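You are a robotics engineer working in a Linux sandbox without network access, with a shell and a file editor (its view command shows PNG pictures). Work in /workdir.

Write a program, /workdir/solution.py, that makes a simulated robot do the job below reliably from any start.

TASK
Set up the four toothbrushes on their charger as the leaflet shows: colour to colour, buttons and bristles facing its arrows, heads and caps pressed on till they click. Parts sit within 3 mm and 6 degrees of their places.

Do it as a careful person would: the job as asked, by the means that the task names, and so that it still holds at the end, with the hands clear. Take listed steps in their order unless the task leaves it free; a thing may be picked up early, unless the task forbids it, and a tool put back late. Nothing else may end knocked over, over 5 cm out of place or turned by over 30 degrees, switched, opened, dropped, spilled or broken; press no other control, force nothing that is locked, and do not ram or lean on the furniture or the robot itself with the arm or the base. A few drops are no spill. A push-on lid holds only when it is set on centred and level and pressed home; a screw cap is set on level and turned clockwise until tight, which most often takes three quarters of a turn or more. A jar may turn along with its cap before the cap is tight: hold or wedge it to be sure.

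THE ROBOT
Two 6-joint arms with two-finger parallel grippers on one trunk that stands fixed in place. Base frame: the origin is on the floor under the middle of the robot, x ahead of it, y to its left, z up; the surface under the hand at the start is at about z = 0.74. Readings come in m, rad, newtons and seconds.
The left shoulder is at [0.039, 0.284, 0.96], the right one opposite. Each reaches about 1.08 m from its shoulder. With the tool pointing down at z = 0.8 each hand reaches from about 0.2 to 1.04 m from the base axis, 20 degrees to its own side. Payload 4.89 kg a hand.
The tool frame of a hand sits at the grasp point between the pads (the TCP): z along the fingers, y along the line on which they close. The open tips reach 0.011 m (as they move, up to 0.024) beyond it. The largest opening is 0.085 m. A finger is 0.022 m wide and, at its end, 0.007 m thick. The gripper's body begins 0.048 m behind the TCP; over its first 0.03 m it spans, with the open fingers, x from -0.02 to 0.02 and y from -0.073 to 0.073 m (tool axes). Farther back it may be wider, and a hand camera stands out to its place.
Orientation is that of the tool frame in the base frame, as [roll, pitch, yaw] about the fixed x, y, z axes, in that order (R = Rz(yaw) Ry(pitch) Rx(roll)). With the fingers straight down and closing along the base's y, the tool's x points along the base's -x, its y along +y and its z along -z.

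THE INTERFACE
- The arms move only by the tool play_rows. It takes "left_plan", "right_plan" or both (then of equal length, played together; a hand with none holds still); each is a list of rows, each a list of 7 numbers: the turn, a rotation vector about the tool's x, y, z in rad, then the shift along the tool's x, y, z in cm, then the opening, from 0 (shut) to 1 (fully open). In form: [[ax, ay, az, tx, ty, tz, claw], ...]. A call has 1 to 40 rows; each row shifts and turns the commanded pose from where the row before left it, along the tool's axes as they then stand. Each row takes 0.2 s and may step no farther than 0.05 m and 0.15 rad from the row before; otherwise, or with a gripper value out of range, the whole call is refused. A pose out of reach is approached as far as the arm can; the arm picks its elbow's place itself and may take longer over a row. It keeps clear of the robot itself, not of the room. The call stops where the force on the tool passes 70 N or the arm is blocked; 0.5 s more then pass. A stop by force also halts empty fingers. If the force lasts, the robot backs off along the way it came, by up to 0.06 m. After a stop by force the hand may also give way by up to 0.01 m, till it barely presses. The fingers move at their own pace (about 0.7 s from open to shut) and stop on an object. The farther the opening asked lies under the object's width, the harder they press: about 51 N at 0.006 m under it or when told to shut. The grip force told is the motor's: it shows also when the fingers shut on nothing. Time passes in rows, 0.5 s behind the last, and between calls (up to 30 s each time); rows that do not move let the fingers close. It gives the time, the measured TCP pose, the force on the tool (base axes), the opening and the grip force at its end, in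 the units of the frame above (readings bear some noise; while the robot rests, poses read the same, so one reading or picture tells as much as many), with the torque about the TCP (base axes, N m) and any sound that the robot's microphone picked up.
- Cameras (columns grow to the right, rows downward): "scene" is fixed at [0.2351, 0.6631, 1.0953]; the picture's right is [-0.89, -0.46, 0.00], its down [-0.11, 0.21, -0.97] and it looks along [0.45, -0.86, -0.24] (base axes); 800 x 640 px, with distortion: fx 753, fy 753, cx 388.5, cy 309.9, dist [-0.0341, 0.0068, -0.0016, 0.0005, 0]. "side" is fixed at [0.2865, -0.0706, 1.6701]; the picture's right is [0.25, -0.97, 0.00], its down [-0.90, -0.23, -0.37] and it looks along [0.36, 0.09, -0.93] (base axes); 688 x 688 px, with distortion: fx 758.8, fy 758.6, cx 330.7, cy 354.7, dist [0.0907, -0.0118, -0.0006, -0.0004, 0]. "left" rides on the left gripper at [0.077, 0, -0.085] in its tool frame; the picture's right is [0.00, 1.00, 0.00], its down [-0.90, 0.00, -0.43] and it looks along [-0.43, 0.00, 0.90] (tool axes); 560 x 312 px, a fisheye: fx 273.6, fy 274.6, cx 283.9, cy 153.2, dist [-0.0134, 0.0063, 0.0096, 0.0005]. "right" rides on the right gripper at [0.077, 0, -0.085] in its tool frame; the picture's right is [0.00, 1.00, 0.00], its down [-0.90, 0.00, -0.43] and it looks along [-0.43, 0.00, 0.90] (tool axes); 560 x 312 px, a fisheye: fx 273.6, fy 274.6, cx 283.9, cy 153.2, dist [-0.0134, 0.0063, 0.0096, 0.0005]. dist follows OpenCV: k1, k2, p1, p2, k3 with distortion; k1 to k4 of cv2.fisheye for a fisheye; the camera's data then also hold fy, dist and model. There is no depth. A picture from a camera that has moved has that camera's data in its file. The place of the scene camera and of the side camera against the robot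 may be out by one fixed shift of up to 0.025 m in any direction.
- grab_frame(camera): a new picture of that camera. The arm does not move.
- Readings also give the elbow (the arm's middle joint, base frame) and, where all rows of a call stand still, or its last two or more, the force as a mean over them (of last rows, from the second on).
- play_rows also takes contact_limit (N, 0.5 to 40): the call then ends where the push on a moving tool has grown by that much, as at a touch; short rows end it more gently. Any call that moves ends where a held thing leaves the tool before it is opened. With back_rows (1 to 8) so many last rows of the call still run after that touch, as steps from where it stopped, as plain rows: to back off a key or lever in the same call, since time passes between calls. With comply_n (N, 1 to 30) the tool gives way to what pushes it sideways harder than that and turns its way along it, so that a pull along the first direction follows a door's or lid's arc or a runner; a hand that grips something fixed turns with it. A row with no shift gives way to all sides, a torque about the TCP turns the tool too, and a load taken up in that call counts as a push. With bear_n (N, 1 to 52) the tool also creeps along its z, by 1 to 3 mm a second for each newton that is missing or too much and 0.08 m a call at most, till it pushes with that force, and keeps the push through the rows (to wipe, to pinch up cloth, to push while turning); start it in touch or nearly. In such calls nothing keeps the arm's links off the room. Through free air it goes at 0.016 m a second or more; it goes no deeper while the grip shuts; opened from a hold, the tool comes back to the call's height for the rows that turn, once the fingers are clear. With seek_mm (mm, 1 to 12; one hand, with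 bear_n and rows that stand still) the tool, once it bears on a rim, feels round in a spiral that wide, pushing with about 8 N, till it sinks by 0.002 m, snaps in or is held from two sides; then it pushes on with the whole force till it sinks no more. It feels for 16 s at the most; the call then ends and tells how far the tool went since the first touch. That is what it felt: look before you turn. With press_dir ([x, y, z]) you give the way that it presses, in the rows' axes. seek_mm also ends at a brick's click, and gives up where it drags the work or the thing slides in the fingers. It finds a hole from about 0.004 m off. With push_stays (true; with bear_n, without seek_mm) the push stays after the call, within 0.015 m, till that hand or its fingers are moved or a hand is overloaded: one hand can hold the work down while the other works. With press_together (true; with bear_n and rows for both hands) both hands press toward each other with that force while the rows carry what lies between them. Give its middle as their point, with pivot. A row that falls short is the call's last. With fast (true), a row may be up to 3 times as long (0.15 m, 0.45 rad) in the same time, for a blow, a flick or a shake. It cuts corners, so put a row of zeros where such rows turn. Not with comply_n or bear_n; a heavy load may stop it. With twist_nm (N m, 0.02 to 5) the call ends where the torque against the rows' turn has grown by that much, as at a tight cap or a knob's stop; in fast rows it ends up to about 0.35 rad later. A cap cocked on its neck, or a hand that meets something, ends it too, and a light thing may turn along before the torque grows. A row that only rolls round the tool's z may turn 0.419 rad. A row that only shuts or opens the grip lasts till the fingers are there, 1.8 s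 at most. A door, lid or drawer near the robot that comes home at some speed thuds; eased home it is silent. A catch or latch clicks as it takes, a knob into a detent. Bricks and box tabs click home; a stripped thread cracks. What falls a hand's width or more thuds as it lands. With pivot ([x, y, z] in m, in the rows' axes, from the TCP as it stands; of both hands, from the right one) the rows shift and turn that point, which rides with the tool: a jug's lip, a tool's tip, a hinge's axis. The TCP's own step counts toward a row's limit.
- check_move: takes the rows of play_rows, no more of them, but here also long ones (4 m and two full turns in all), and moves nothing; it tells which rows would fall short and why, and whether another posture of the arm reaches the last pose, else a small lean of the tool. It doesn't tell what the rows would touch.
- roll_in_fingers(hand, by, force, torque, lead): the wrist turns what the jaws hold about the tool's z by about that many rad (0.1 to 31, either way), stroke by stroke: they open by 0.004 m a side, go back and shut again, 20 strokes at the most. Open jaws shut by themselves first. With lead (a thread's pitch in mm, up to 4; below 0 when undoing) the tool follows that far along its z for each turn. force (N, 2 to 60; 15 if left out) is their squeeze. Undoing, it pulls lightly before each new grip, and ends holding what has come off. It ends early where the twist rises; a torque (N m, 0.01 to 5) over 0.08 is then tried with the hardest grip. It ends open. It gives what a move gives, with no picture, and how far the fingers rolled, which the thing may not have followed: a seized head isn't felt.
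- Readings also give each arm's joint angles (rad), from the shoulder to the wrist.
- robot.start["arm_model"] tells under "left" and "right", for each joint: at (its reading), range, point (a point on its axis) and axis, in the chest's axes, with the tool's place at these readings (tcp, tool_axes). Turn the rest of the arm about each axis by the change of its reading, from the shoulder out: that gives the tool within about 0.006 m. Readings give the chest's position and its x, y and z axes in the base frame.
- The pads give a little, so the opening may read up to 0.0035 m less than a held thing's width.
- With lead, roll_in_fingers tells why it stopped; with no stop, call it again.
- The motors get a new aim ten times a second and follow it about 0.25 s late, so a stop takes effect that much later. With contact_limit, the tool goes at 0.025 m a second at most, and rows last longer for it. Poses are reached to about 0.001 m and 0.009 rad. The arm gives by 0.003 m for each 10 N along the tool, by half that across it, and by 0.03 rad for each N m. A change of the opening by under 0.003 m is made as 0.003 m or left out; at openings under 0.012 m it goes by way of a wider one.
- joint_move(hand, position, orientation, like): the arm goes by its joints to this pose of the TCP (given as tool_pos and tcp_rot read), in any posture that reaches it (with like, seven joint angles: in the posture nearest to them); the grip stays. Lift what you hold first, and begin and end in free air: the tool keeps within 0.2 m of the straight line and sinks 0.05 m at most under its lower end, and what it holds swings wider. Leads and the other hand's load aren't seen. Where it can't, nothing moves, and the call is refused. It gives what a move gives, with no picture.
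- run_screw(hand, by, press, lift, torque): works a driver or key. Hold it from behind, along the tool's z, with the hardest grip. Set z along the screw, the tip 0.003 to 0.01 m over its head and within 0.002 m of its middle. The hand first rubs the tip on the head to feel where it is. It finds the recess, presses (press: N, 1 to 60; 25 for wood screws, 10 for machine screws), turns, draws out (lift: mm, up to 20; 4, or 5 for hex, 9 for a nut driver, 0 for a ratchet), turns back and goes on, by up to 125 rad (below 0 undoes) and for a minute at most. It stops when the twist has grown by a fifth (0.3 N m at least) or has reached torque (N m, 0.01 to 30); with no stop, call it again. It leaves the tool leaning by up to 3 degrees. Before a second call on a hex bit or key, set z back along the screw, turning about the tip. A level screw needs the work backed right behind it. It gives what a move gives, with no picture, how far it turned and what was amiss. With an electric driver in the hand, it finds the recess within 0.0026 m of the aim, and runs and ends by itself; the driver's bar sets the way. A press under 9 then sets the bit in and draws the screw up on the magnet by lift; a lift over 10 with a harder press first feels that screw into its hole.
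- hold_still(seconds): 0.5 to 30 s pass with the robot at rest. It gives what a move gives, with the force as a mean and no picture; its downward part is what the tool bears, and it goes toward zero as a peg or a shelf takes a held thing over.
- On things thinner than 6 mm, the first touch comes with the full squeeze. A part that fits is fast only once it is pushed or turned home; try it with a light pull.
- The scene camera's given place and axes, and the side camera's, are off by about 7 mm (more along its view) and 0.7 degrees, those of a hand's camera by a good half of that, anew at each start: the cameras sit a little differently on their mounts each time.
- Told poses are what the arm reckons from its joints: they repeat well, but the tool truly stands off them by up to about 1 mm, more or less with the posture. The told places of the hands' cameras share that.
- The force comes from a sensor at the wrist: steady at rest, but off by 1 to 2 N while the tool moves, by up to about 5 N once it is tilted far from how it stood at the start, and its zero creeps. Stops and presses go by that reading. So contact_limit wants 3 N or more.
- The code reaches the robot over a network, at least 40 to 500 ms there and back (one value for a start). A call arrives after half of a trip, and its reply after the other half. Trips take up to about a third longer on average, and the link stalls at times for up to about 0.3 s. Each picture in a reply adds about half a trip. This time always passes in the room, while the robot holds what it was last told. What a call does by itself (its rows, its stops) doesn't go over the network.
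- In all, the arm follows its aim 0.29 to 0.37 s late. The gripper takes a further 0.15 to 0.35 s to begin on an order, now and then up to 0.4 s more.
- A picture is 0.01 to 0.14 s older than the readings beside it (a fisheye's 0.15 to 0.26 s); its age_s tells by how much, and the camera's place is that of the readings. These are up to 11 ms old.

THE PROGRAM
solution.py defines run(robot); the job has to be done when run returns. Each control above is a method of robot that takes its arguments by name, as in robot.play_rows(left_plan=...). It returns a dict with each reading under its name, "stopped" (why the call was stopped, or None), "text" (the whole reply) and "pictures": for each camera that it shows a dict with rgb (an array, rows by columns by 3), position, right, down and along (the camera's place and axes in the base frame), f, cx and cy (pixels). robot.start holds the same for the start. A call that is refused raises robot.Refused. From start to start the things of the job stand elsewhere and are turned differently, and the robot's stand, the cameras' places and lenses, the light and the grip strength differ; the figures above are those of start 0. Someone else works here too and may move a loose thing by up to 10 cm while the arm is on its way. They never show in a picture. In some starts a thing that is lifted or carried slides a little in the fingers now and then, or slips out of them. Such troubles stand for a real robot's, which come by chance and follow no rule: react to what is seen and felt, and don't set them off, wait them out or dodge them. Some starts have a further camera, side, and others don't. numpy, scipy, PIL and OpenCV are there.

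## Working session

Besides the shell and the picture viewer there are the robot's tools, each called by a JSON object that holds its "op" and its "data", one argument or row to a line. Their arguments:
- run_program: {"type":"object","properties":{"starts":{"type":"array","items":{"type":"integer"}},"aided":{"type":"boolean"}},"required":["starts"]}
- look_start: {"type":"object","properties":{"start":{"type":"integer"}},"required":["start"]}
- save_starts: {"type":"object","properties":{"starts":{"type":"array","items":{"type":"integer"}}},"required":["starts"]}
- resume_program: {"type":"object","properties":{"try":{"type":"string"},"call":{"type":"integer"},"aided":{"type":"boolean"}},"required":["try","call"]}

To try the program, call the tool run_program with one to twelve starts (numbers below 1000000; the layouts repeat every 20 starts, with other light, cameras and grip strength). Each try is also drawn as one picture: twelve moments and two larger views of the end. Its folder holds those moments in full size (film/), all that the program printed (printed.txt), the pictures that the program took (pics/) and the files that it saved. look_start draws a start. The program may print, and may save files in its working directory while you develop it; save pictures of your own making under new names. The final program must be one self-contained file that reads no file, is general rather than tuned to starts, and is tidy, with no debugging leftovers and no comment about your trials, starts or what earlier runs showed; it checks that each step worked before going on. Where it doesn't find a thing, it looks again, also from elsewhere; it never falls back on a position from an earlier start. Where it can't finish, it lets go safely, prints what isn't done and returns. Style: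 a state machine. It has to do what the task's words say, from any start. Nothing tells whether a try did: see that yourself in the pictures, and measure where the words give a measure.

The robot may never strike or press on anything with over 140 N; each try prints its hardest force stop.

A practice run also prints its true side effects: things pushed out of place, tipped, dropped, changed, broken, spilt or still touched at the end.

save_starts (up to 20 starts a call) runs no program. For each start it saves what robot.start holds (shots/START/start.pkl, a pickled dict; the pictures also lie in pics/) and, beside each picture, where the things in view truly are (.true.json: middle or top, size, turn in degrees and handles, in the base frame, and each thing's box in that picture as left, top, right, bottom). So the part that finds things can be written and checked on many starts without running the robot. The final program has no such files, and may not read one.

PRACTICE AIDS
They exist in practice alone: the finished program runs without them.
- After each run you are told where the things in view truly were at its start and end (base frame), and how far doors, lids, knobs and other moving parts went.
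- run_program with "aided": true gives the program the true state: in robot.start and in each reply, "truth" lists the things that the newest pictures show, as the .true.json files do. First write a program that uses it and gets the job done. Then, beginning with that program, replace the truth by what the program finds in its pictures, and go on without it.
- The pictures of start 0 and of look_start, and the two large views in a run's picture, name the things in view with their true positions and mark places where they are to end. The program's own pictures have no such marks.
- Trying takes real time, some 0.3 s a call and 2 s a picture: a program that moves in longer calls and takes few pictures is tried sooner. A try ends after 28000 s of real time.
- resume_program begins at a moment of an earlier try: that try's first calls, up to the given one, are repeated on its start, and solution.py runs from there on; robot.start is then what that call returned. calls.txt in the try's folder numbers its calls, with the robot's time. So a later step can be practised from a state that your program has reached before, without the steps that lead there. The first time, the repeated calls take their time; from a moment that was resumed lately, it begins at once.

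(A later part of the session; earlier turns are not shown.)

View /workdir/pics/a.png

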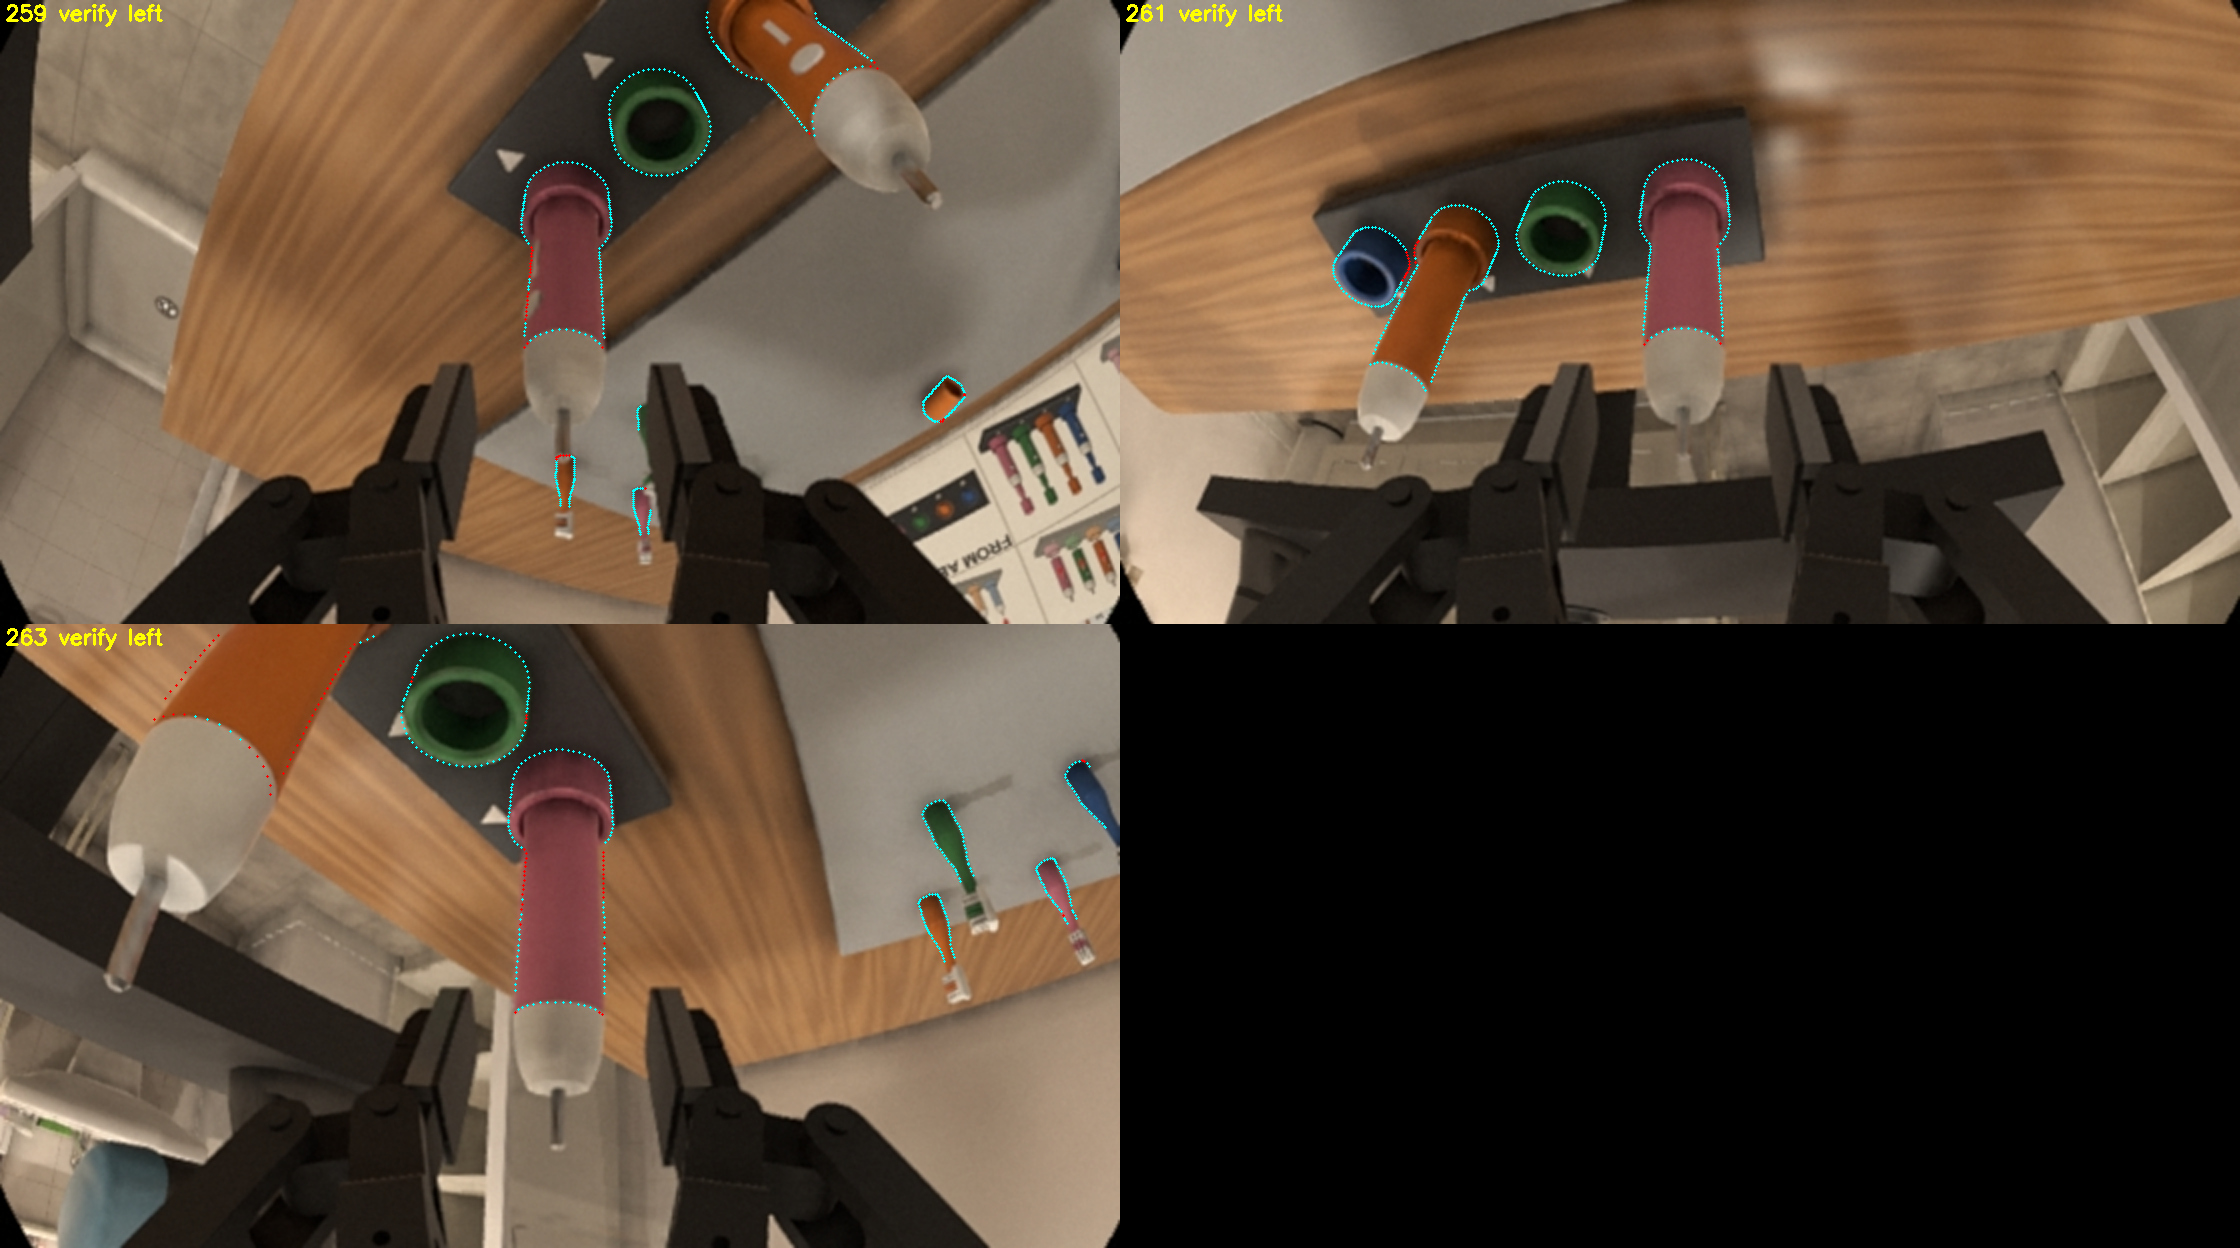

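```bash
cd /workdir && ls && wc -l src/*.py && cat build.sh && cat src/z_job.py
```

```text
__pycache__
bench
bench.py
build.sh
cal.pkl
cam0.py
collect.py
dev.py
ed.py
ends.pkl
fake.py
hook.py
lib0.py
log.pkl
mkbench.py
pics
poses.pkl
py
runs
seg
sheet.py
shots
show.py
show.sh
solution.py
src
st1.py
st2.py
start0
summ.py
t1.py
t10.py
t11.py
t12.py
t13.py
t14.py
t15.py
t16.py
t2.py
t3.py
t4.py
t5.py
t6.py
t7.py
t8.py
t9.py
tr.py
yaws.py
  214 src/a_geometry.py
  383 src/b_motion.py
  330 src/c_view.py
  273 src/d_find.py
  144 src/e_look.py
  163 src/f_plan.py
  349 src/z_job.py
 1856 total
#!/bin/sh
cd /workdir; cat src/[a-z]_*.py > solution.py; [ "$1" = final ] || cat hook.py >> solution.py; python -m py_compile solution.py


# --------------------------------------------------------- the state machine

MOST_TRIES = 8
MOST_SETBACKS = 25
EMPTY = 0.003  # Shut fingers that stand closer than this hold nothing.
HARDEST_PRESS = 54


class Job:
    """Each state is a method that returns the next state; a Setback leads to `recover`."""

    def __init__(self, robot):
        self.world = World([Arm(robot, "left"), Arm(robot, "right")])
        self.views = []
        self.charger_moves = 0
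        self.inspections = 0
        self.setbacks = 0
        self.thing = self.move = None
        self.to_seat = False
        self.aims = 0
        self.doubted = np.eye(4)
        self.unloaded = np.zeros(3)

    def run(self):
        state = self.survey
        while state:
            try:
                state = state()
            except Setback as setback:
                print(f"{state.__name__}: {setback}")
                self.setbacks += 1
                state = self.recover if self.setbacks < MOST_SETBACKS else self.finish

    # ---- getting to know the table

    def survey(self):
        world = self.world
        scatter = 0.04 if self.views else 0
        self.park()
        self.views = [view for arm in world.arms for view in look_around(world, arm, scatter)]
        for arm in world.arms:
            arm.palette = arm.palette or Palette([view for view in self.views if view.arm is arm])
        return self.identify if all(arm.calibrated for arm in world.arms) else self.calibrate

    def calibrate(self):
        world = self.world
        if not (find_furniture(world, self.views) and find_charger(world, self.views)):
            raise Setback("the board, the leaflet or the charger is not in sight")
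        front = world.charger.pose[:3, 0]
        near = bearing(-np.copysign(1, front[0]) * front)
        for arm in (arm for arm in world.arms if not arm.calibrated):
            views = [view for view in self.views if view.arm is arm]
            for turn, slant, roll in np.array([(0, 45, 0), (180, 45, 180), (0, 10, 0), (90, 20, 0), (180, 15, 0)]) * DEG:
                views.append(look_at(world, arm, along(world.charger.pose, RIM)[None], near - arm.side * turn, slant,
                                     0.21, [world.charger], roll=roll))
            world.travel(arm, arm.rest)
            arm.calibrated = calibrate(world, arm, views)
            if not arm.calibrated:
                raise Setback(f"the {arm.name} camera's pictures of the charger disagree")
        return self.identify

    def identify(self):
        world = self.world
        if not find_furniture(world, self.views):
            raise Setback("the board or the leaflet is not in sight")
        loose = [part for part in world.parts.values() if not part.seated]
        for part in loose:
            part.pose = None
        self.follow_charger()
        world.clutter = 0
        for part in 2 * sorted(loose, key=lambda part: -part.shape.radius):
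            if part.pose is None:
                part.pose = search(world, part, self.views)
                if part.pose is not None and part.shape is HEAD and not part.tries:
                    world.pegs.append(part.pose[:3, 3])
        return self.choose

    def follow_charger(self):
        """Find the charger in the survey, wherever it now is; what is seated on it goes along."""
        world = self.world
        before = world.charger.pose
        riders = {part: inv(before) @ part.pose for part in world.parts.values() if part.seated}

        def put(place):
            world.charger.pose = place
            for part, relative in riders.items():
                part.pose = place @ relative

        for anew in (False, True):
            if not anew or find_charger(world, self.views):
                put(world.charger.pose)
                guess = settle_charger(world, self.views)
                if guess.match > 0.7:
                    return put(guess.pose)
        put(before)
        raise Setback("the charger cannot be made out")

    # ---- deciding what to do next

    def choose(self):
        world = self.world
        charger = world.charger.pose
        well_placed = (angle_between(charger[:3, 2], Z) < 2 * DEG and angle_between(charger[:3, 0], -X) < 15 * DEG
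                       and abs(charger[1, 3]) < 0.12 and abs(world.off_board(charger[None, :3, 3])[0]) > 0.045)
        if not well_placed and self.charger_moves < 4 and not any(part.seated for part in world.parts.values()):
            self.charger_moves += 1
            return self.plan_charger
        for shape in (HANDLE, HEAD, CAP):
            due = [part for part in world.parts.values() if part.shape is shape and not part.seated
                   and world.mate(part).seated and part.tries < MOST_TRIES]
            if due:
                self.thing = min(due, key=self.turn_of)
                self.thing.tries += 1
                return self.survey if self.thing.pose is None else self.plan_part
        return self.inspect

    def turn_of(self, part):
        """Lost parts come first, then those that lie on the charger, then the least tried and nearest."""
        if part.pose is None:
            return -np.inf
        over_plate = box_distance(local(self.world.charger.pose, body_points(part))[:, :2], *PLATE[:, :2]).min() < 0
        return part.tries - 3 * over_plate + part.pose[0, 3]

    def plan_charger(self):
        world = self.world
        goals = charger_goals(world)
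        self.thing, self.to_seat = world.charger, False
        self.move = plan_move(world, world.charger, charger_grasps(), lambda grasp: goals)
        return self.pick if self.move else self.choose

    def plan_part(self):
        """Take the part straight to its seat if a grasp allows that, else to where it can be gripped anew."""
        world, part = self.world, self.thing
        nearer = max(world.arms, key=lambda arm: arm.side * part.pose[1, 3])
        world.travel(world.other(nearer), world.other(nearer).rest)
        views = examine(world, nearer, part)
        if self.sits_right(part, views):
            part.seated = True
            return self.choose
        check_neighbours(world, part, views)
        grasps, seats = grasps_for(part), seat_goals(world, part)
        self.move = plan_move(world, part, [grasp for grasp in grasps if grasp.seats], lambda grasp: seats)
        self.to_seat = bool(self.move)
        self.move = (self.move or plan_move(world, part, grasps, resting_goals(world, part, True))
                     or plan_move(world, part, grasps, resting_goals(world, part, False)))
        if not self.move:
            print(f"plan_part: there is no room yet to grip the {part.name}")
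        return self.pick if self.move else self.choose

    def plan_again(self):
        if self.thing is self.world.charger:
            return self.survey
        self.thing.tries += 0.5
        return self.plan_part if self.thing.tries < MOST_TRIES else self.choose

    def sits_right(self, part, views):
        """Measure a part that is near its seat against what bears it."""
        world, mate = self.world, self.world.mate(part)
        if gap(world.seat(part), part.pose)[0] > 0.01:
            return False
        above, below = standing_guess(world, part), standing_guess(world, mate)
        above.marks = True
        fit([above, below], views)
        if min(above.match, below.match) > 0.6:
            part.pose, mate.pose = above.pose, below.pose
        off = inv(world.seat(part)) @ part.pose
        return (norm(off[:3, 3]) < 0.0025 and angle_between(off[:3, 2], Z) < 5 * DEG
                and (part.shape is not HANDLE or abs(bearing(off[:3, 0])) < 3.5 * DEG))

    # ---- moving one thing

    def pick(self):
        world, thing, (arm, grasp, _, _) = self.world, self.thing, self.move
        world.travel(world.other(arm), world.other(arm).rest)
        arm.grip(grasp.wide)
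        world.travel(arm, backed(thing.pose @ grasp.tool, STANDOFF))
        guess = Guess(world, thing, thing.pose, (0.0007, 0.0007, 0.0002, 0.003, 0.003, 0.01), shift(thing.pose[:3, 3]))
        fit([guess], [look(world, arm)], WIDE_REACHES[3:])
        if not guess.matches[0] < 0.45 and gap(guess.pose, thing.pose)[0] < 0.004:
            thing.pose = guess.pose
        elif gap(self.doubted, thing.pose)[0] > 0.003:  # Unless a second look has just found it in this very place.
            self.doubted = thing.pose
            print(f"pick: the {thing.name} does not show where it was")
            return self.plan_again
        tool = thing.pose @ grasp.tool
        arm.glide(backed(tool, 0.8 * STANDOFF))
        if arm.feel(tool, 7, 0.004) and gap(arm.tool, tool)[0] > 0.003:
            arm.glide(backed(tool, STANDOFF))
            raise Setback(f"the fingers met something on their way to the {thing.name}")
        arm.grip(0)
        if not -0.004 < arm.width - grasp.width < 0.12 * grasp.width:
            print(f"pick: the grip on the {thing.name} is {arm.width / MM:.1f} mm wide")
            self.let_go(arm)
            return self.plan_again
        arm.hold(thing, arm.tool @ inv(grasp.tool))
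        arm.glide(shift(LIFT * Z) @ arm.aim, 0.012)
        self.aims = 0
        return self.line_up if self.to_seat else self.set_down

    def hover(self, arm, tool):
        """Hold the thing over where this tool pose puts it, and keep the way there and away again free."""
        self.world.travel(arm, shift(LIFT * Z) @ tool)
        arm.claims = [tool, backed(tool, STANDOFF)]
        if arm.width < EMPTY:
            raise Setback(f"the {arm.held.name} has slipped out")

    def set_down(self):
        world, thing, (arm, _, goal, _) = self.world, self.thing, self.move
        self.hover(arm, goal @ inv(arm.in_hand))
        if thing is not world.charger:
            if not measure_held(world, arm, watch(world, arm, body_points(thing), [thing])):
                raise Setback(f"the {thing.name} does not show in the fingers")
            world.travel(world.other(arm), world.other(arm).rest)
            self.hover(arm, goal @ inv(arm.in_hand))
        tool = goal @ inv(arm.in_hand)
        if not arm.feel(shift(0.008 * Z) @ tool, 7, 0.005):
            arm.feel(shift(-0.008 * Z) @ tool, 6 if thing is world.charger else 3.5, 0.0015)
        self.let_go(arm)
        return self.plan_again

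    def over_seat(self, arm, height):
        """The tool pose that holds the part this far over its seat."""
        seat = self.world.seat(arm.held)
        if arm.held.shape is CAP:
            seat = frame(seat[:3, 2], self.move.goal[:3, 0], seat[:3, 3])
        return seat @ shift(np.multiply.outer(height, Z)) @ inv(arm.in_hand)

    def line_up(self):
        """Hold the part over its seat, and measure one against the other with both cameras."""
        world, part, arm = self.world, self.thing, self.move.arm
        mate, overlap = world.mate(part), OVERLAP[part.shape]
        self.aims += 1
        if self.aims > 4:
            raise Setback(f"the {part.name} does not go on")
        self.hover(arm, self.over_seat(arm, 0))
        points = np.vstack([body_points(part, 0, 0.8), carry(world.seat(part), circle(0.012, overlap, 8))
                            if mate is world.charger else body_points(mate, 0.5, 0.9)])
        if not measure_held(world, arm, watch(world, arm, points, [part, mate]), mate):
            return self.line_up
        path = self.over_seat(arm, np.linspace(0, LIFT, 5))
        if world.room_at(arm, path, arm.width, ignore=[world.other(arm)]).min() < 0:
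            raise Setback(f"the {part.name} has slid too far in the fingers")
        distance, angle = gap(arm.aim, path[-1])
        return self.slide_on if distance < 0.006 and angle < 4 * DEG else self.line_up

    def slide_on(self):
        """Lower the part until it meets resistance, and see that it has entered."""
        world, part, arm = self.world, self.thing, self.move.arm
        overlap = OVERLAP[part.shape]
        self.unloaded, arm.heard = arm.force, ""
        if not arm.feel(self.over_seat(arm, overlap + 0.006), 8, 0.005):
            arm.feel(self.over_seat(arm, -0.008), 15, 0.0025)
        height = local(world.seat(part), part.pose[None, :3, 3])[0, 2]
        entered = height < (0.004 if part.shape is HANDLE else overlap - 0.003)
        print("HEIGHT", height * 1e3)
        if entered and part.shape is not HANDLE:
            guess = held_guess(world, arm)
            fit([guess], [look(world, each) for each in world.arms])
            off = local(world.seat(part), guess.pose[None, :3, 3])[0]
            print("OFF", off * 1e3)
            entered = "snap" in arm.heard or (guess.match > 0.5 and norm(off[:2]) < 0.005)
        if entered:
            return self.press
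        arm.glide(shift((overlap + 0.01 - height) * Z) @ arm.aim, 0.008)
        return self.line_up

    def press(self):
        """Press a head or cap harder, step by step, until it clicks; then let go."""
        part, arm = self.thing, self.move.arm
        axis = self.world.seat(part)[:3, 2]
        for _ in range(0 if part.shape is HANDLE else 16):
            if "snap" in arm.heard or (arm.force - self.unloaded) @ axis > HARDEST_PRESS:
                break
            if arm.play(shift(np.outer([-0.001, -0.0025], axis)) @ arm.aim):
                break
        arm.play(between(arm.aim, arm.tool, np.array([0.4, 0.8, 1])))
        self.let_go(arm)
        return self.verify

    def verify(self):
        world, part, arm = self.world, self.thing, self.move.arm
        world.travel(world.other(arm), world.other(arm).rest)
        if "snap" in arm.heard and part.shape is not HANDLE:
            part.seated, part.pose = True, world.seat(part)
            views = []
            for turn in (-35, 35):
                views.append(look_at(world, arm, body_points(part), np.pi + turn * DEG, 55 * DEG, 0.17, [part], views))
            self.sits_right(part, views)
        else:
            part.seated = self.sits_right(part, examine(world, arm, part))
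        return self.choose

    def let_go(self, arm):
        arm.held, arm.claims = None, []
        arm.grip(max(self.move.grasp.wide, min(arm.width + 0.008, FULL_OPEN)))
        arm.glide(backed(arm.aim, STANDOFF), 0.015)

    # ---- ending, and going on after a setback

    def inspect(self):
        return self.finish

    def recover(self):
        """Put down what is still held, then look at everything afresh."""
        world = self.world
        for arm in (arm for arm in world.arms if arm.held):
            thing, arm.claims = arm.held, []
            arm.play([arm.aim] * 4)
            if arm.width < EMPTY:
                thing.pose, arm.held = (thing.pose if thing is world.charger else None), None
                continue
            if self.to_seat:
                self.to_seat = False
                world.travel(world.other(arm), world.other(arm).rest)
                grasp = Grasp(inv(arm.in_hand), self.move.grasp.width)
                for standing in (True, False):
                    cost, goal = cheapest_goal(world, arm, thing, grasp, resting_goals(world, thing, standing)(grasp))
                    if np.isfinite(cost):
                        self.move = Move(arm, grasp, goal, cost)
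                        return self.set_down
            self.lower(arm)
        return self.survey

    def lower(self, arm):
        """Let down what the arm holds just where it is."""
        arm.feel(shift((self.world.table - arm.aim[2, 3]) * Z) @ arm.aim, 5, 0.004)
        self.let_go(arm)

    def park(self):
        for arm in sorted(self.world.arms, key=lambda arm: -arm.side * arm.aim[1, 3]):
            self.world.travel(arm, arm.rest)
            arm.grip(FULL_OPEN)

    def finish(self):
        try:
            for arm in self.world.arms:
                if arm.held:
                    self.lower(arm)
            self.park()
        except Setback as setback:
            print(f"finish: {setback}")
        missing = [part.name for part in self.world.parts.values() if not part.seated]
        print("Not done: " + ", ".join(missing) if missing else "All four toothbrushes are set up.")


def run(robot):
    Job(robot).run()
```

```bash
cd /workdir && cat src/a_geometry.py src/b_motion.py
```

```text
"""Set up four electric toothbrushes on their charger.

The hand cameras survey the table and are calibrated on the charger, which is
then set down flat with its arrows toward the robot. Handles, heads and caps
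follow in the leaflet's order. A part that is not upright is first stood up on
a free spot. One hand carries a part while the other watches it line up with
its seat. The class Job at the end is the state machine that runs all this.

Lengths are in metres, angles in radians, and poses are 4 x 4 matrices.
"""
import itertools
from collections import namedtuple

import cv2
import numpy as np
from scipy import ndimage
from scipy.spatial.transform import Rotation

MM = 1e-3
DEG = np.pi / 180
X, Y, Z = np.eye(3)
COLOURS = ("blue", "orange", "green", "pink")


class Setback(Exception):
    """A step did not work out; the state machine decides how to go on."""


# ------------------------------------------------------------------ geometry

def norm(v):
    return np.linalg.norm(v, axis=-1)


def unit(v):
    return v / np.maximum(norm(v), 1e-12)[..., None]


def dot(a, b):
    return np.sum(a * b, axis=-1)


def wrap(angle):
    return (angle + np.pi) % (2 * np.pi) - np.pi


def rot(vector):
    return Rotation.from_rotvec(vector).as_matrix()


def rotvec(matrix):
    return Rotation.from_matrix(matrix).as_rotvec()


def heading(angle):
    """The level unit vector(s) at this angle from the x axis."""
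    angle = np.asarray(angle, float)
    return np.stack([np.cos(angle), np.sin(angle), np.zeros_like(angle)], -1)


def bearing(v):
    return np.arctan2(v[..., 1], v[..., 0])


def angle_between(a, b):
    return np.arctan2(norm(np.cross(a, b)), dot(a, b))


def angle_about(axis, a, b):
    """The turn about the axis that takes direction a toward direction b."""
    return np.arctan2(dot(np.cross(a, b), axis), dot(a, b) - dot(a, axis) * dot(b, axis))


def pose(rotation=np.eye(3), origin=(0, 0, 0)):
    rotation, origin = np.asarray(rotation), np.asarray(origin)
    out = np.zeros(np.broadcast_shapes(rotation.shape[:-2], origin.shape[:-1]) + (4, 4))
    out[..., :3, :3], out[..., :3, 3], out[..., 3, 3] = rotation, origin, 1
    return out


def shift(vector):
    return pose(origin=vector)


def spin(angle):
    return pose(rot(np.multiply.outer(angle, Z)))


def nudge(step):
    """The pose(s) for three distances and a rotation vector."""
    return pose(rot(step[..., 3:]), step[..., :3])


def frame(z, x, origin):
    """The pose with this z axis whose x axis is nearest to the given one."""
    z = unit(np.asarray(z, float))
    y = unit(np.cross(z, x))
    return pose(np.stack([np.cross(y, z), y, np.broadcast_to(z, y.shape)], -1), origin)


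def inv(t):
    return np.linalg.inv(t)


def carry(t, points):
    """Points (n, 3) given in the frame(s) t, in the frame that t is given in."""
    return points @ np.swapaxes(t[..., :3, :3], -1, -2) + t[..., None, :3, 3]


def local(t, points):
    return (points - t[..., None, :3, 3]) @ t[..., :3, :3]


def along(t, height):
    """The point at this height on the z axis of the frame(s) t."""
    return t[..., :3, 3] + height * t[..., :3, 2]


def between(a, b, share):
    """Poses on the straight way from a to b."""
    turn = rotvec(a[:3, :3].T @ b[:3, :3])
    return pose(a[:3, :3] @ rot(np.multiply.outer(share, turn)),
                a[:3, 3] + np.multiply.outer(share, b[:3, 3] - a[:3, 3]))


def gap(a, b):
    """Distance and angle between poses."""
    trace = np.sum(a[..., :3, :3] * b[..., :3, :3], axis=(-1, -2))
    return norm(a[..., :3, 3] - b[..., :3, 3]), np.arccos(np.clip((trace - 1) / 2, -1, 1))


def box_distance(points, low, high):
    out = np.maximum(low - points, points - high)
    return norm(np.maximum(out, 0)) + np.minimum(out.max(-1), 0)


def lattice(*axes):
    return np.stack(np.meshgrid(*axes, indexing="ij"), -1).reshape(-1, len(axes)).astype(float)


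def circle(radius, height, count):
    return radius * heading(np.arange(count) * 2 * np.pi / count) + height * Z


# ---------------------------------------------------------------- the things

class Shape:
    """A part as a solid of revolution: z runs up from its foot, x is its front.

    The profile lists (height, radius) in mm; up to `coloured` it has the
    part's colour. The outline is the profile that clearances are kept from.
    """

    def __init__(self, name, profile, coloured, outline=None):
        self.name = name
        self.profile = np.array(profile) * MM
        self.outline = np.array(outline or profile) * MM
        self.coloured = coloured * MM
        self.length = self.outline[-1, 0]
        self.radius = self.outline[:, 1].max()
        heights = np.arange(0.002, self.length, 0.006)
        radii = np.minimum(self.radius_at(heights), np.minimum(heights, self.length - heights))
        rims = np.vstack([circle(r, h, 10) for h, r in self.outline[[0, -1]] if r > 0.004])
        self.balls = np.vstack([np.c_[np.outer(heights, Z), radii], np.c_[rims, np.zeros(len(rims))]])

    def radius_at(self, height):
        return np.interp(height, *self.outline.T)


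HANDLE = Shape("handle", [(0, 14), (100, 14), (111, 12.6), (122, 8.6), (122.01, 2.1), (140, 2.1)], 100)
HEAD = Shape("head", [(0, 7.5), (18, 7.5), (35, 3.6), (48, 3.4)], 48,
             outline=[(0, 7.5), (18, 7.5), (35, 3.6), (49, 3.4), (50, 6.5), (70, 6.5)])
CAP = Shape("cap", [(0, 12), (28.5, 12), (32, 9)], 32)
CUP = Shape("cup", [(0, 20), (22, 20)], 22)

# How high a seated part's foot is on what bears it, and how far it slides on to get there.
SEAT_HEIGHT = {HANDLE: 0, HEAD: 0.122, CAP: 0.041}
OVERLAP = {HANDLE: 0.022, HEAD: 0.018, CAP: 0.029}

# The charger's frame lies under the middle of its row of cups; x follows the arrows.
CUP_PLACES = np.array([-90, -30, 30, 90]) * MM
PLATE = np.array([[-36.5, -125, 0], [48.5, 125, 16]]) * MM
DECK = PLATE[1, 2]
RIM = DECK + CUP.length
BOARD = np.array([[-155, -330, 0], [155, 330, 10]]) * MM
PEG_HEIGHT = 0.012
LEAFLET_WIDTH, LEAFLET_HEIGHT, LEAFLET_LEAN = 0.42, 0.265, 28 * DEG


class Part:
    def __init__(self, shape, colour):
        self.shape, self.colour = shape, colour
        self.name = f"{colour} {shape.name}"
        self.balls = shape.balls
        self.pose = None
        self.seated = False
        self.tries = 0


class Charger:
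    name, shape, seated = "charger", CUP, True

    def __init__(self):
        self.pose = None
        self.order = COLOURS
        self.rims = np.vstack([np.c_[circle(0.0145, RIM - 0.005, 10) + y * Y, np.full(10, 0.006)]
                               for y in CUP_PLACES])
        plate = lattice(np.linspace(*PLATE[:, 0], 5), np.linspace(*PLATE[:, 1], 13), [DECK / 2])
        self.balls = np.vstack([self.rims, np.c_[plate * [0.9, 0.96, 1], np.full(len(plate), DECK / 2)]])

    def socket(self, colour):
        """Where the handle of this colour belongs."""
        return self.pose @ shift([0, CUP_PLACES[self.order.index(colour)], DECK])


# ------------------------------------------------------------------ the arms

FULL_OPEN = 0.085
SAG = 0.018  # Room kept under a carried thing, in case it slides down in the fingers.


def fingertip(width):
    """How far the fingertips reach beyond the TCP at this opening."""
    return 0.0245 - 0.057 + np.sqrt(0.057 ** 2 - (width / 2 - 0.0057) ** 2)


def hand_boxes(width):
    """The hand as boxes (low and high corner, tool frame), and the room each wants."""
    inner, tip = width / 2, fingertip(width)
    finger = [([-0.011, inner, tip - 0.038], [0.011, inner + 0.007, tip], 0),
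              ([-0.008, inner, tip - 0.038], [0.008, inner + 0.014, tip - 0.006], 0),
              ([-0.02, inner, -0.048], [0.02, min(inner + 0.038, 0.075), tip - 0.034], 0.002)]
    mirrored = [([a[0], -b[1], a[2]], [b[0], -a[1], b[2]], room) for a, b, room in finger]
    body = [([-0.02, -0.073, -0.09], [0.02, 0.073, -0.046], 0.003),
            ([-0.04, -0.04, -0.16], [0.04, 0.04, -0.085], 0.004),
            ([0.03, -0.014, -0.12], [0.1, 0.014, -0.072], 0.006),
            ([-0.062, -0.025, -0.118], [-0.03, 0.025, -0.072], 0.006)]
    return tuple(np.array(column) for column in zip(*finger, *mirrored, *body))


def hand_points(width):
    """Balls (x, y, z, radius) on the corners, edges and faces of the hand's boxes."""
    low, high, room = hand_boxes(width)
    share = lattice(*[[0, 0.5, 1]] * 3)
    points = low[:, None] + share * (high - low)[:, None]
    return np.c_[points.reshape(-1, 3), np.repeat(room, len(share))]


HAND_BALLS = np.array([[0, 0.035, 0, 0.032], [0, -0.035, 0, 0.032], [0, 0, 0, 0.03],
                       [0, 0.042, -0.03, 0.038], [0, -0.042, -0.03, 0.038],
                       [0, 0.042, -0.07, 0.038], [0, -0.042, -0.07, 0.038],
                       [0, 0, -0.11, 0.05], [0.082, 0, -0.09, 0.024], [-0.045, 0, -0.095, 0.035]])


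def placed(t, balls):
    """Balls (x, y, z, radius) carried by the pose(s) t."""
    centres = carry(t, balls[:, :3])
    return np.concatenate([centres, np.broadcast_to(balls[:, 3:], centres.shape[:-1] + (1,))], -1)


def downward(place, turn=0.0, lean=0.0):
    """A tool pose with the fingers down; unturned, its camera is on the robot's side."""
    return pose(rot(turn * Z) @ rot(-lean * Y) @ np.diag([-1.0, 1, -1]), place)


class Linkage:
    """Closed-form kinematics of one arm in its elbow-up posture.

    The six angles are: heading of the arm's plane, lean of the upper arm, bend
    of the elbow, and the tool's pitch in that plane, swing out of it, and roll.
    """

    def __init__(self, model, chest):
        point = np.array(model["point"]) + chest
        across = np.array(model["axis"][1])
        self.base = point[0]
        self.side = np.sign(self.base[1])
        self.upper = norm(np.cross(point[3] - point[0], across))
        self.fore = norm(np.cross(point[4] - point[3], across))
        self.offset = (point[6] - point[0]) @ across
        self.wrist = abs((point[6] - point[5]) @ model["axis"][5])
        self.hand = abs((model["tcp"] + chest - point[5]) @ model["axis"][6])

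    def angles(self, t):
        """The angles for the tool pose(s) t, and whether the arm can take them."""
        z = t[..., :3, 2]
        centre = t[..., :3, 3] - self.hand * z - self.base
        reach = np.maximum(norm(centre[..., :2]), 0.15)
        plane = np.arctan2(centre[..., 1], centre[..., 0]) - np.arcsin(self.offset / reach)
        out, across = heading(plane), heading(plane + np.pi / 2)
        link = unit(np.cross(z, across))
        end = centre - self.wrist * link
        span = np.hypot(dot(end, out), end[..., 2])
        bend = np.arccos(np.clip((span ** 2 - self.upper ** 2 - self.fore ** 2)
                                 / (2 * self.upper * self.fore), -1, 1))
        lean = (np.arctan2(dot(end, out), end[..., 2])
                - np.arctan2(self.fore * np.sin(bend), self.upper + self.fore * np.cos(bend)))
        pitch = np.arctan2(-link[..., 2], dot(link, out))
        swing = np.arcsin(np.clip(dot(z, across), -1, 1))
        roll = angle_about(z, -link, t[..., :3, 0])
        fold = lean + bend - pitch
        able = ((bend > 0.3) & (bend < 2.55) & (lean > -0.9) & (reach > 0.2) & (abs(plane) < 1.5)
                & (abs(swing) < 1.1) & (abs(roll) < 2.95) & (fold > -0.2) & (fold < 3.9))
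        return np.stack([plane, lean, bend, pitch, swing, roll], -1), able

    def chain(self, q):
        """Elbow, end of the forearm, the plane's normal, the wrist link and the tool pose."""
        plane, lean, bend, pitch, swing, roll = (q[..., i, None] for i in range(6))
        out, across = heading(plane[..., 0]), heading(plane[..., 0] + np.pi / 2)
        elbow = self.base + self.upper * (np.sin(lean) * out + np.cos(lean) * Z)
        end = elbow + self.fore * (np.sin(lean + bend) * out + np.cos(lean + bend) * Z)
        link = np.cos(pitch) * out - np.sin(pitch) * Z
        z = np.sin(swing) * across + np.cos(swing) * np.cross(across, link)
        x = -np.cos(roll) * link - np.sin(roll) * np.cross(z, link)
        origin = end + self.offset * across + self.wrist * link + self.hand * z
        return elbow, end, across, link, frame(z, x, origin)

    def tool(self, q):
        return self.chain(q)[-1]

    def balls(self, q):
        """The arm's links, without the hand, as balls."""
        elbow, end, across, link, tool = self.chain(q)
        inward = self.offset * across
        centre = along(tool, -self.hand)
        links = [(self.base + inward, elbow + inward, 0.062, 7),
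                 (elbow + 1.1 * inward, elbow, 0.07, 3),
                 (elbow, end, 0.048, 9),
                 (end, end + inward, 0.052, 3),
                 (end + inward - 0.02 * link, centre, 0.05, 3),
                 (along(tool, -self.hand - 0.02), along(tool, -0.16), 0.048, 3)]
        centres = [a + s * (b - a) for a, b, _, n in links for s in np.linspace(0, 1, n)]
        radii = [r for _, _, r, n in links for _ in range(n)]
        centres = np.stack(centres, -2)
        return np.concatenate([centres, np.broadcast_to(radii, centres.shape[:-1])[..., None]], -1)


class Arm:
    """One arm with its gripper and camera. `aim` mirrors the robot's commanded pose."""

    def __init__(self, robot, name):
        self.robot, self.name = robot, name
        self.linkage = Linkage(robot.start["arm_model"][name], np.array(robot.start["chest position"]))
        self.side = self.linkage.side
        self.rest = downward([0.33, 0.3 * self.side, 1.1])
        self.mount_error = np.eye(4)
        self.calibrated = False
        self.palette = None
        self.held = None
        self.in_hand = None
        self.claims = []  # Poses that the other arm has to leave free.
        self.heard = ""
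        self.read(robot.start)
        self.aim = self.tool
        self.opening = min(self.width, FULL_OPEN)

    def read(self, reply):
        rotation = Rotation.from_euler("xyz", reply[self.name + "_tcp_rot"]).as_matrix()
        self.tool = pose(rotation, reply[self.name + "_tool_pos"])
        self.width = reply[self.name + "_gripper_width"]
        self.force = np.array(reply[self.name + "_ft_force"])
        self.heard += str(reply.get("heard") or "")
        if self.held:
            self.held.pose = self.tool @ self.in_hand

    def hold(self, thing, place):
        thing.pose, self.held, self.in_hand = place, thing, inv(self.tool) @ place

    def links(self):
        return self.linkage.balls(self.linkage.angles(self.aim)[0])

    def space(self):
        """Balls round the arm and its hand, where they are and where they claim to go."""
        tools = np.array([self.aim, *self.claims])
        return np.vstack([*self.linkage.balls(self.linkage.angles(tools)[0]), *placed(tools, HAND_BALLS)])

    def play(self, poses, **options):
        """Go through the poses, one a row. Returns why the robot stopped, if it did."""
        for first in range(0, len(poses), 40):
            chunk = np.array([self.aim, *poses[first:first + 40]])
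            steps = inv(chunk[:-1]) @ chunk[1:]
            rows = np.c_[rotvec(steps[:, :3, :3]), 100 * steps[:, :3, 3],
                         np.full(len(steps), self.opening / FULL_OPEN)]
            try:
                reply = self.robot.play_rows(**{self.name + "_plan": rows.round(7).tolist()}, **options)
            except self.robot.Refused as refusal:
                raise Setback(f"a move was refused: {refusal}") from refusal
            self.read(reply)
            stopped = reply["stopped"] or ("out of reach" if "out of reach" in reply["text"] else None)
            self.aim = self.tool if stopped else chunk[-1]
            if stopped:
                return stopped
        return None

    def follow(self, legs, step=0.045):
        """Move through free air along finely sampled legs, easing in and out of each."""
        poses = []
        for leg in legs:
            distance, angle = gap(leg[:-1], leg[1:])
            effort = np.r_[0, np.cumsum(np.maximum(distance / step, angle / 0.135) + 1e-9)]
            speeds = np.r_[0.3, 0.7, np.ones(max(int(np.ceil(effort[-1] - 1.8)), 0)), 0.6, 0.2]
            if effort[-1] < 0.5:
                speeds = np.ones(2)
            marks = np.interp(np.cumsum(speeds) / speeds.sum() * effort[-1], effort, np.arange(len(leg)))
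            for mark in marks:
                i = min(int(mark), len(leg) - 2)
                poses.append(between(leg[i], leg[i + 1], mark - i))
        stopped = self.play(poses + poses[-1:])
        if stopped:
            raise Setback(f"the {self.name} arm stopped on its way: {stopped}")
        self.aim = between(self.aim, self.tool, 1.0 if gap(self.aim, self.tool)[0] > 0.003 else 0.25)

    def glide(self, goal, step=0.045):
        self.follow([between(self.aim, goal, np.linspace(0, 1, 5))], step)

    def feel(self, goal, limit, step=0.003):
        """Move straight toward the goal; True if a push of `limit` newtons ended the move."""
        distance, angle = gap(self.aim, goal)
        count = int(np.ceil(max(distance / step, angle / 0.05, 1)))
        stopped = self.play(between(self.aim, goal, np.arange(1, count + 1) / count), contact_limit=limit)
        if stopped and "force" not in stopped:
            raise Setback(f"the {self.name} arm stopped on its way: {stopped}")
        return bool(stopped)

    def grip(self, opening):
        if abs(opening - self.opening) > 1e-4:
            self.opening = opening
            self.play([self.aim] * 2)


# ------------------------------------------------------- clearances and ways

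class World:
    """Where everything is believed to be, and how to move among it."""

    def __init__(self, arms):
        self.arms = arms
        self.table = 0.74
        self.clutter = HANDLE.length + BOARD[1, 2]  # Kept clear of until the parts are found.
        self.inland = None  # A map of the distance from the table's edge.
        self.board = None
        self.leaflet = None
        self.walls = (-0.53, 0.53)
        self.pegs = []
        self.charger = Charger()
        self.parts = {(shape, colour): Part(shape, colour)
                      for shape in (HANDLE, HEAD, CAP) for colour in COLOURS}
        self.random = np.random.default_rng(0)

    def other(self, arm):
        return self.arms[self.arms[0] is arm]

    def mate(self, part):
        """What the part is set on."""
        return self.charger if part.shape is HANDLE else self.parts[HANDLE if part.shape is HEAD else HEAD, part.colour]

    def seat(self, part):
        """Where the part belongs, facing the charger's arrows."""
        socket = self.charger.socket(part.colour)
        below = socket if part.shape is HANDLE else self.mate(part).pose
        return frame(below[:3, 2], socket[:3, 0], along(below, SEAT_HEIGHT[part.shape]))

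    def off_board(self, points):
        """How far points (n, 3) lie beside the board; negative over it."""
        if self.board is None:
            return np.ones(len(points))
        return box_distance(local(self.board, points)[..., :2], *BOARD[:, :2])

    def ground(self, point):
        return self.table + BOARD[1, 2] * (self.off_board(point[None])[0] < 0)

    def obstacles(self, ignore=()):
        things = [self.charger, *self.parts.values()]
        balls = [placed(t.pose, t.balls) for t in things if t.pose is not None and t not in ignore]
        pegs = [np.r_[peg + height * Z, 0.002] for peg in self.pegs for height in (0.004, PEG_HEIGHT - 0.002)]
        return np.vstack(balls + pegs + [np.empty((0, 4))])

    def lookalikes(self, thing):
        """Balls round whatever else has the colour of this part."""
        if thing is self.charger:
            return np.empty((0, 4))
        balls = [placed(part.pose, part.balls[(part.balls[:, 2] < part.shape.coloured) & (part.balls[:, 3] > 0)])
                 for part in self.parts.values()
                 if part.colour == thing.colour and part is not thing and part.pose is not None]
        cup = np.vstack([circle(radius, height, 10) for radius in (0.005, 0.015) for height in (0.005, 0.018)])
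        balls.append(placed(self.charger.socket(thing.colour), np.c_[cup, np.full(len(cup), 0.006)]))
        return np.vstack(balls) + [0, 0, 0, 0.0015]

    def off_leaflet(self, points):
        """How far points lie in front of the leaflet, or beside or above it."""
        x, y, z = np.moveaxis(local(self.leaflet, points), -1, 0)
        face = z * np.sin(LEAFLET_LEAN) - x * np.cos(LEAFLET_LEAN)
        return np.maximum(face, np.maximum(abs(y) - LEAFLET_WIDTH / 2, z - LEAFLET_HEIGHT) - 0.01)

    def room_distance(self, points):
        """Distance of points from the table, board, leaflet, walls and the robot's trunk."""
        x, y, z = np.moveaxis(points, -1, 0)
        terms = [z - self.table - self.clutter, y - self.walls[0], self.walls[1] - y, np.maximum(x - 0.17, z - 1.03)]
        if self.board is not None:
            terms.append(box_distance(local(self.board, points), *BOARD))
        if self.leaflet is not None:
            terms += [self.off_leaflet(points), 0.17 - local(self.leaflet, points)[..., 0]]
        return np.min(terms, axis=0)

    def clearance(self, arm, q, width, load=None, ignore=()):
        """The least room round the arm at each row of angles; the load is balls in the tool frame."""
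        tool, links = arm.linkage.tool(q), arm.linkage.balls(q)
        beside = np.empty((0, 4)) if self.other(arm) in ignore else self.other(arm).space() + [0, 0, 0, 0.015]
        balls = np.vstack([self.obstacles((arm.held, *ignore)), beside])
        low, high, room = hand_boxes(width)
        centres = local(tool, balls[:, :3])
        rows, near = np.nonzero(norm(centres + 0.07 * Z) - balls[:, 3] < 0.16)
        least = np.full(len(q), 0.04)
        np.minimum.at(least, rows,
                      (box_distance(centres[rows, near, None], low, high) - room).min(-1) - balls[near, 3])
        outer = [placed(tool, hand_points(width)), links[:, -12:]]
        pairs = [(links, beside), (links[:, -12:], balls[balls[:, 3] > 0])]
        if load is not None:
            outer.append(np.concatenate([placed(tool, load), placed(shift(-SAG * Z) @ tool, load)], 1))
            pairs.append((outer[-1], balls))
        for own, others in pairs:
            a, b = own[..., :3], others[:, :3]
            squares = dot(a, a)[..., None] + dot(b, b) - 2 * a @ b.T
            apart = np.sqrt(np.maximum(squares, 0)) - own[..., 3:] - others[:, 3]
            least = np.minimum(least, apart.min((1, 2), initial=1))
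        outer = np.concatenate(outer, 1)
        return np.minimum(least, (self.room_distance(outer[..., :3]) - outer[..., 3]).min(1))

    def room_at(self, arm, tools, width, load=None, ignore=()):
        """Clearance at each tool pose; -1 where the arm cannot take it."""
        q, able = arm.linkage.angles(tools)
        room = np.full(len(tools), -1.0)
        index = np.flatnonzero(able)
        for first in range(0, len(index), 100):
            some = index[first:first + 100]
            room[some] = self.clearance(arm, q[some], width, load, ignore)
        return room

    def way(self, arm, goal, room=-0.002):
        """Legs of tool poses that lead clear of everything to a goal with this much room, or None."""
        load = placed(arm.in_hand, arm.held.balls) if arm.held else None
        ends = np.array([arm.aim, goal])
        (start, finish), able = arm.linkage.angles(ends)
        tight = self.clearance(arm, np.array([start, finish]), arm.width, load)
        if not able[1] or tight[1] < room:
            return None

        def leg(a, b):
            count = 3 + int(np.max(abs(b - a) * [80, 80, 60, 40, 40, 15]))
            q = a + np.linspace(0, 1, count)[:, None] * (b - a)
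            tools = arm.linkage.tool(q)
            away = norm(tools[:, None, :3, 3] - ends[:, :3, 3])
            wanted = np.minimum((tight - 0.002 + 0.04 * away).min(1), 0.015)
            for rows in (slice(count // 8, None, 5), slice(None)):
                if np.any(self.clearance(arm, q[rows], arm.width, load) < wanted[rows]):
                    return None
            return tools

        def raised(tool, height, aside=0.0):
            tool = shift(max(height - tool[2, 3], 0) * Z + aside) @ tool
            inward = unit((arm.linkage.base - tool[:3, 3]) * [1, 1, 0])
            q, able = arm.linkage.angles(shift(np.outer(np.arange(0, 0.3, 0.02), inward)) @ tool)
            return q[np.argmax(able)] if able.any() else None

        def detours():
            yield []
            lowest = ends[:, 2, 3].min()
            for height in lowest + np.array([0.03, 0.07, 0.12, 0.17, 0.23, 0.3]):
                first, last = raised(arm.aim, height), raised(goal, height)
                unturned = raised(pose(arm.aim[:3, :3], goal[:3, 3]), height)
                yield from ([last], [first], [first, last], [first, unturned, last])
            for _ in range(60):
                height = lowest + self.random.uniform(0, 0.3)
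                yield [raised(end, height, self.random.normal(0, 0.06, 3) * [1, 1, 0]) for end in ends]

        for stops in detours():
            if any(q is None for q in stops):
                continue
            stops = [start, *(q for q in stops if min(norm(q - start), norm(q - finish)) > 1e-3), finish]
            legs = list(itertools.takewhile(lambda tools: tools is not None, map(leg, stops, stops[1:])))
            if len(legs) == len(stops) - 1:
                return legs
        return None

    def travel(self, arm, goal):
        """Take the arm to the goal, sending the other one home if it is in the way."""
        if max(gap(arm.aim, goal)) < 0.004:
            return
        legs = self.way(arm, goal)
        other = self.other(arm)
        if legs is None and goal is not arm.rest and not other.held:
            self.travel(other, other.rest)
            legs = self.way(arm, goal)
        if legs is None:
            raise Setback(f"no clear way for the {arm.name} arm")
        arm.follow(legs, 0.035 if arm.held else 0.045)
```

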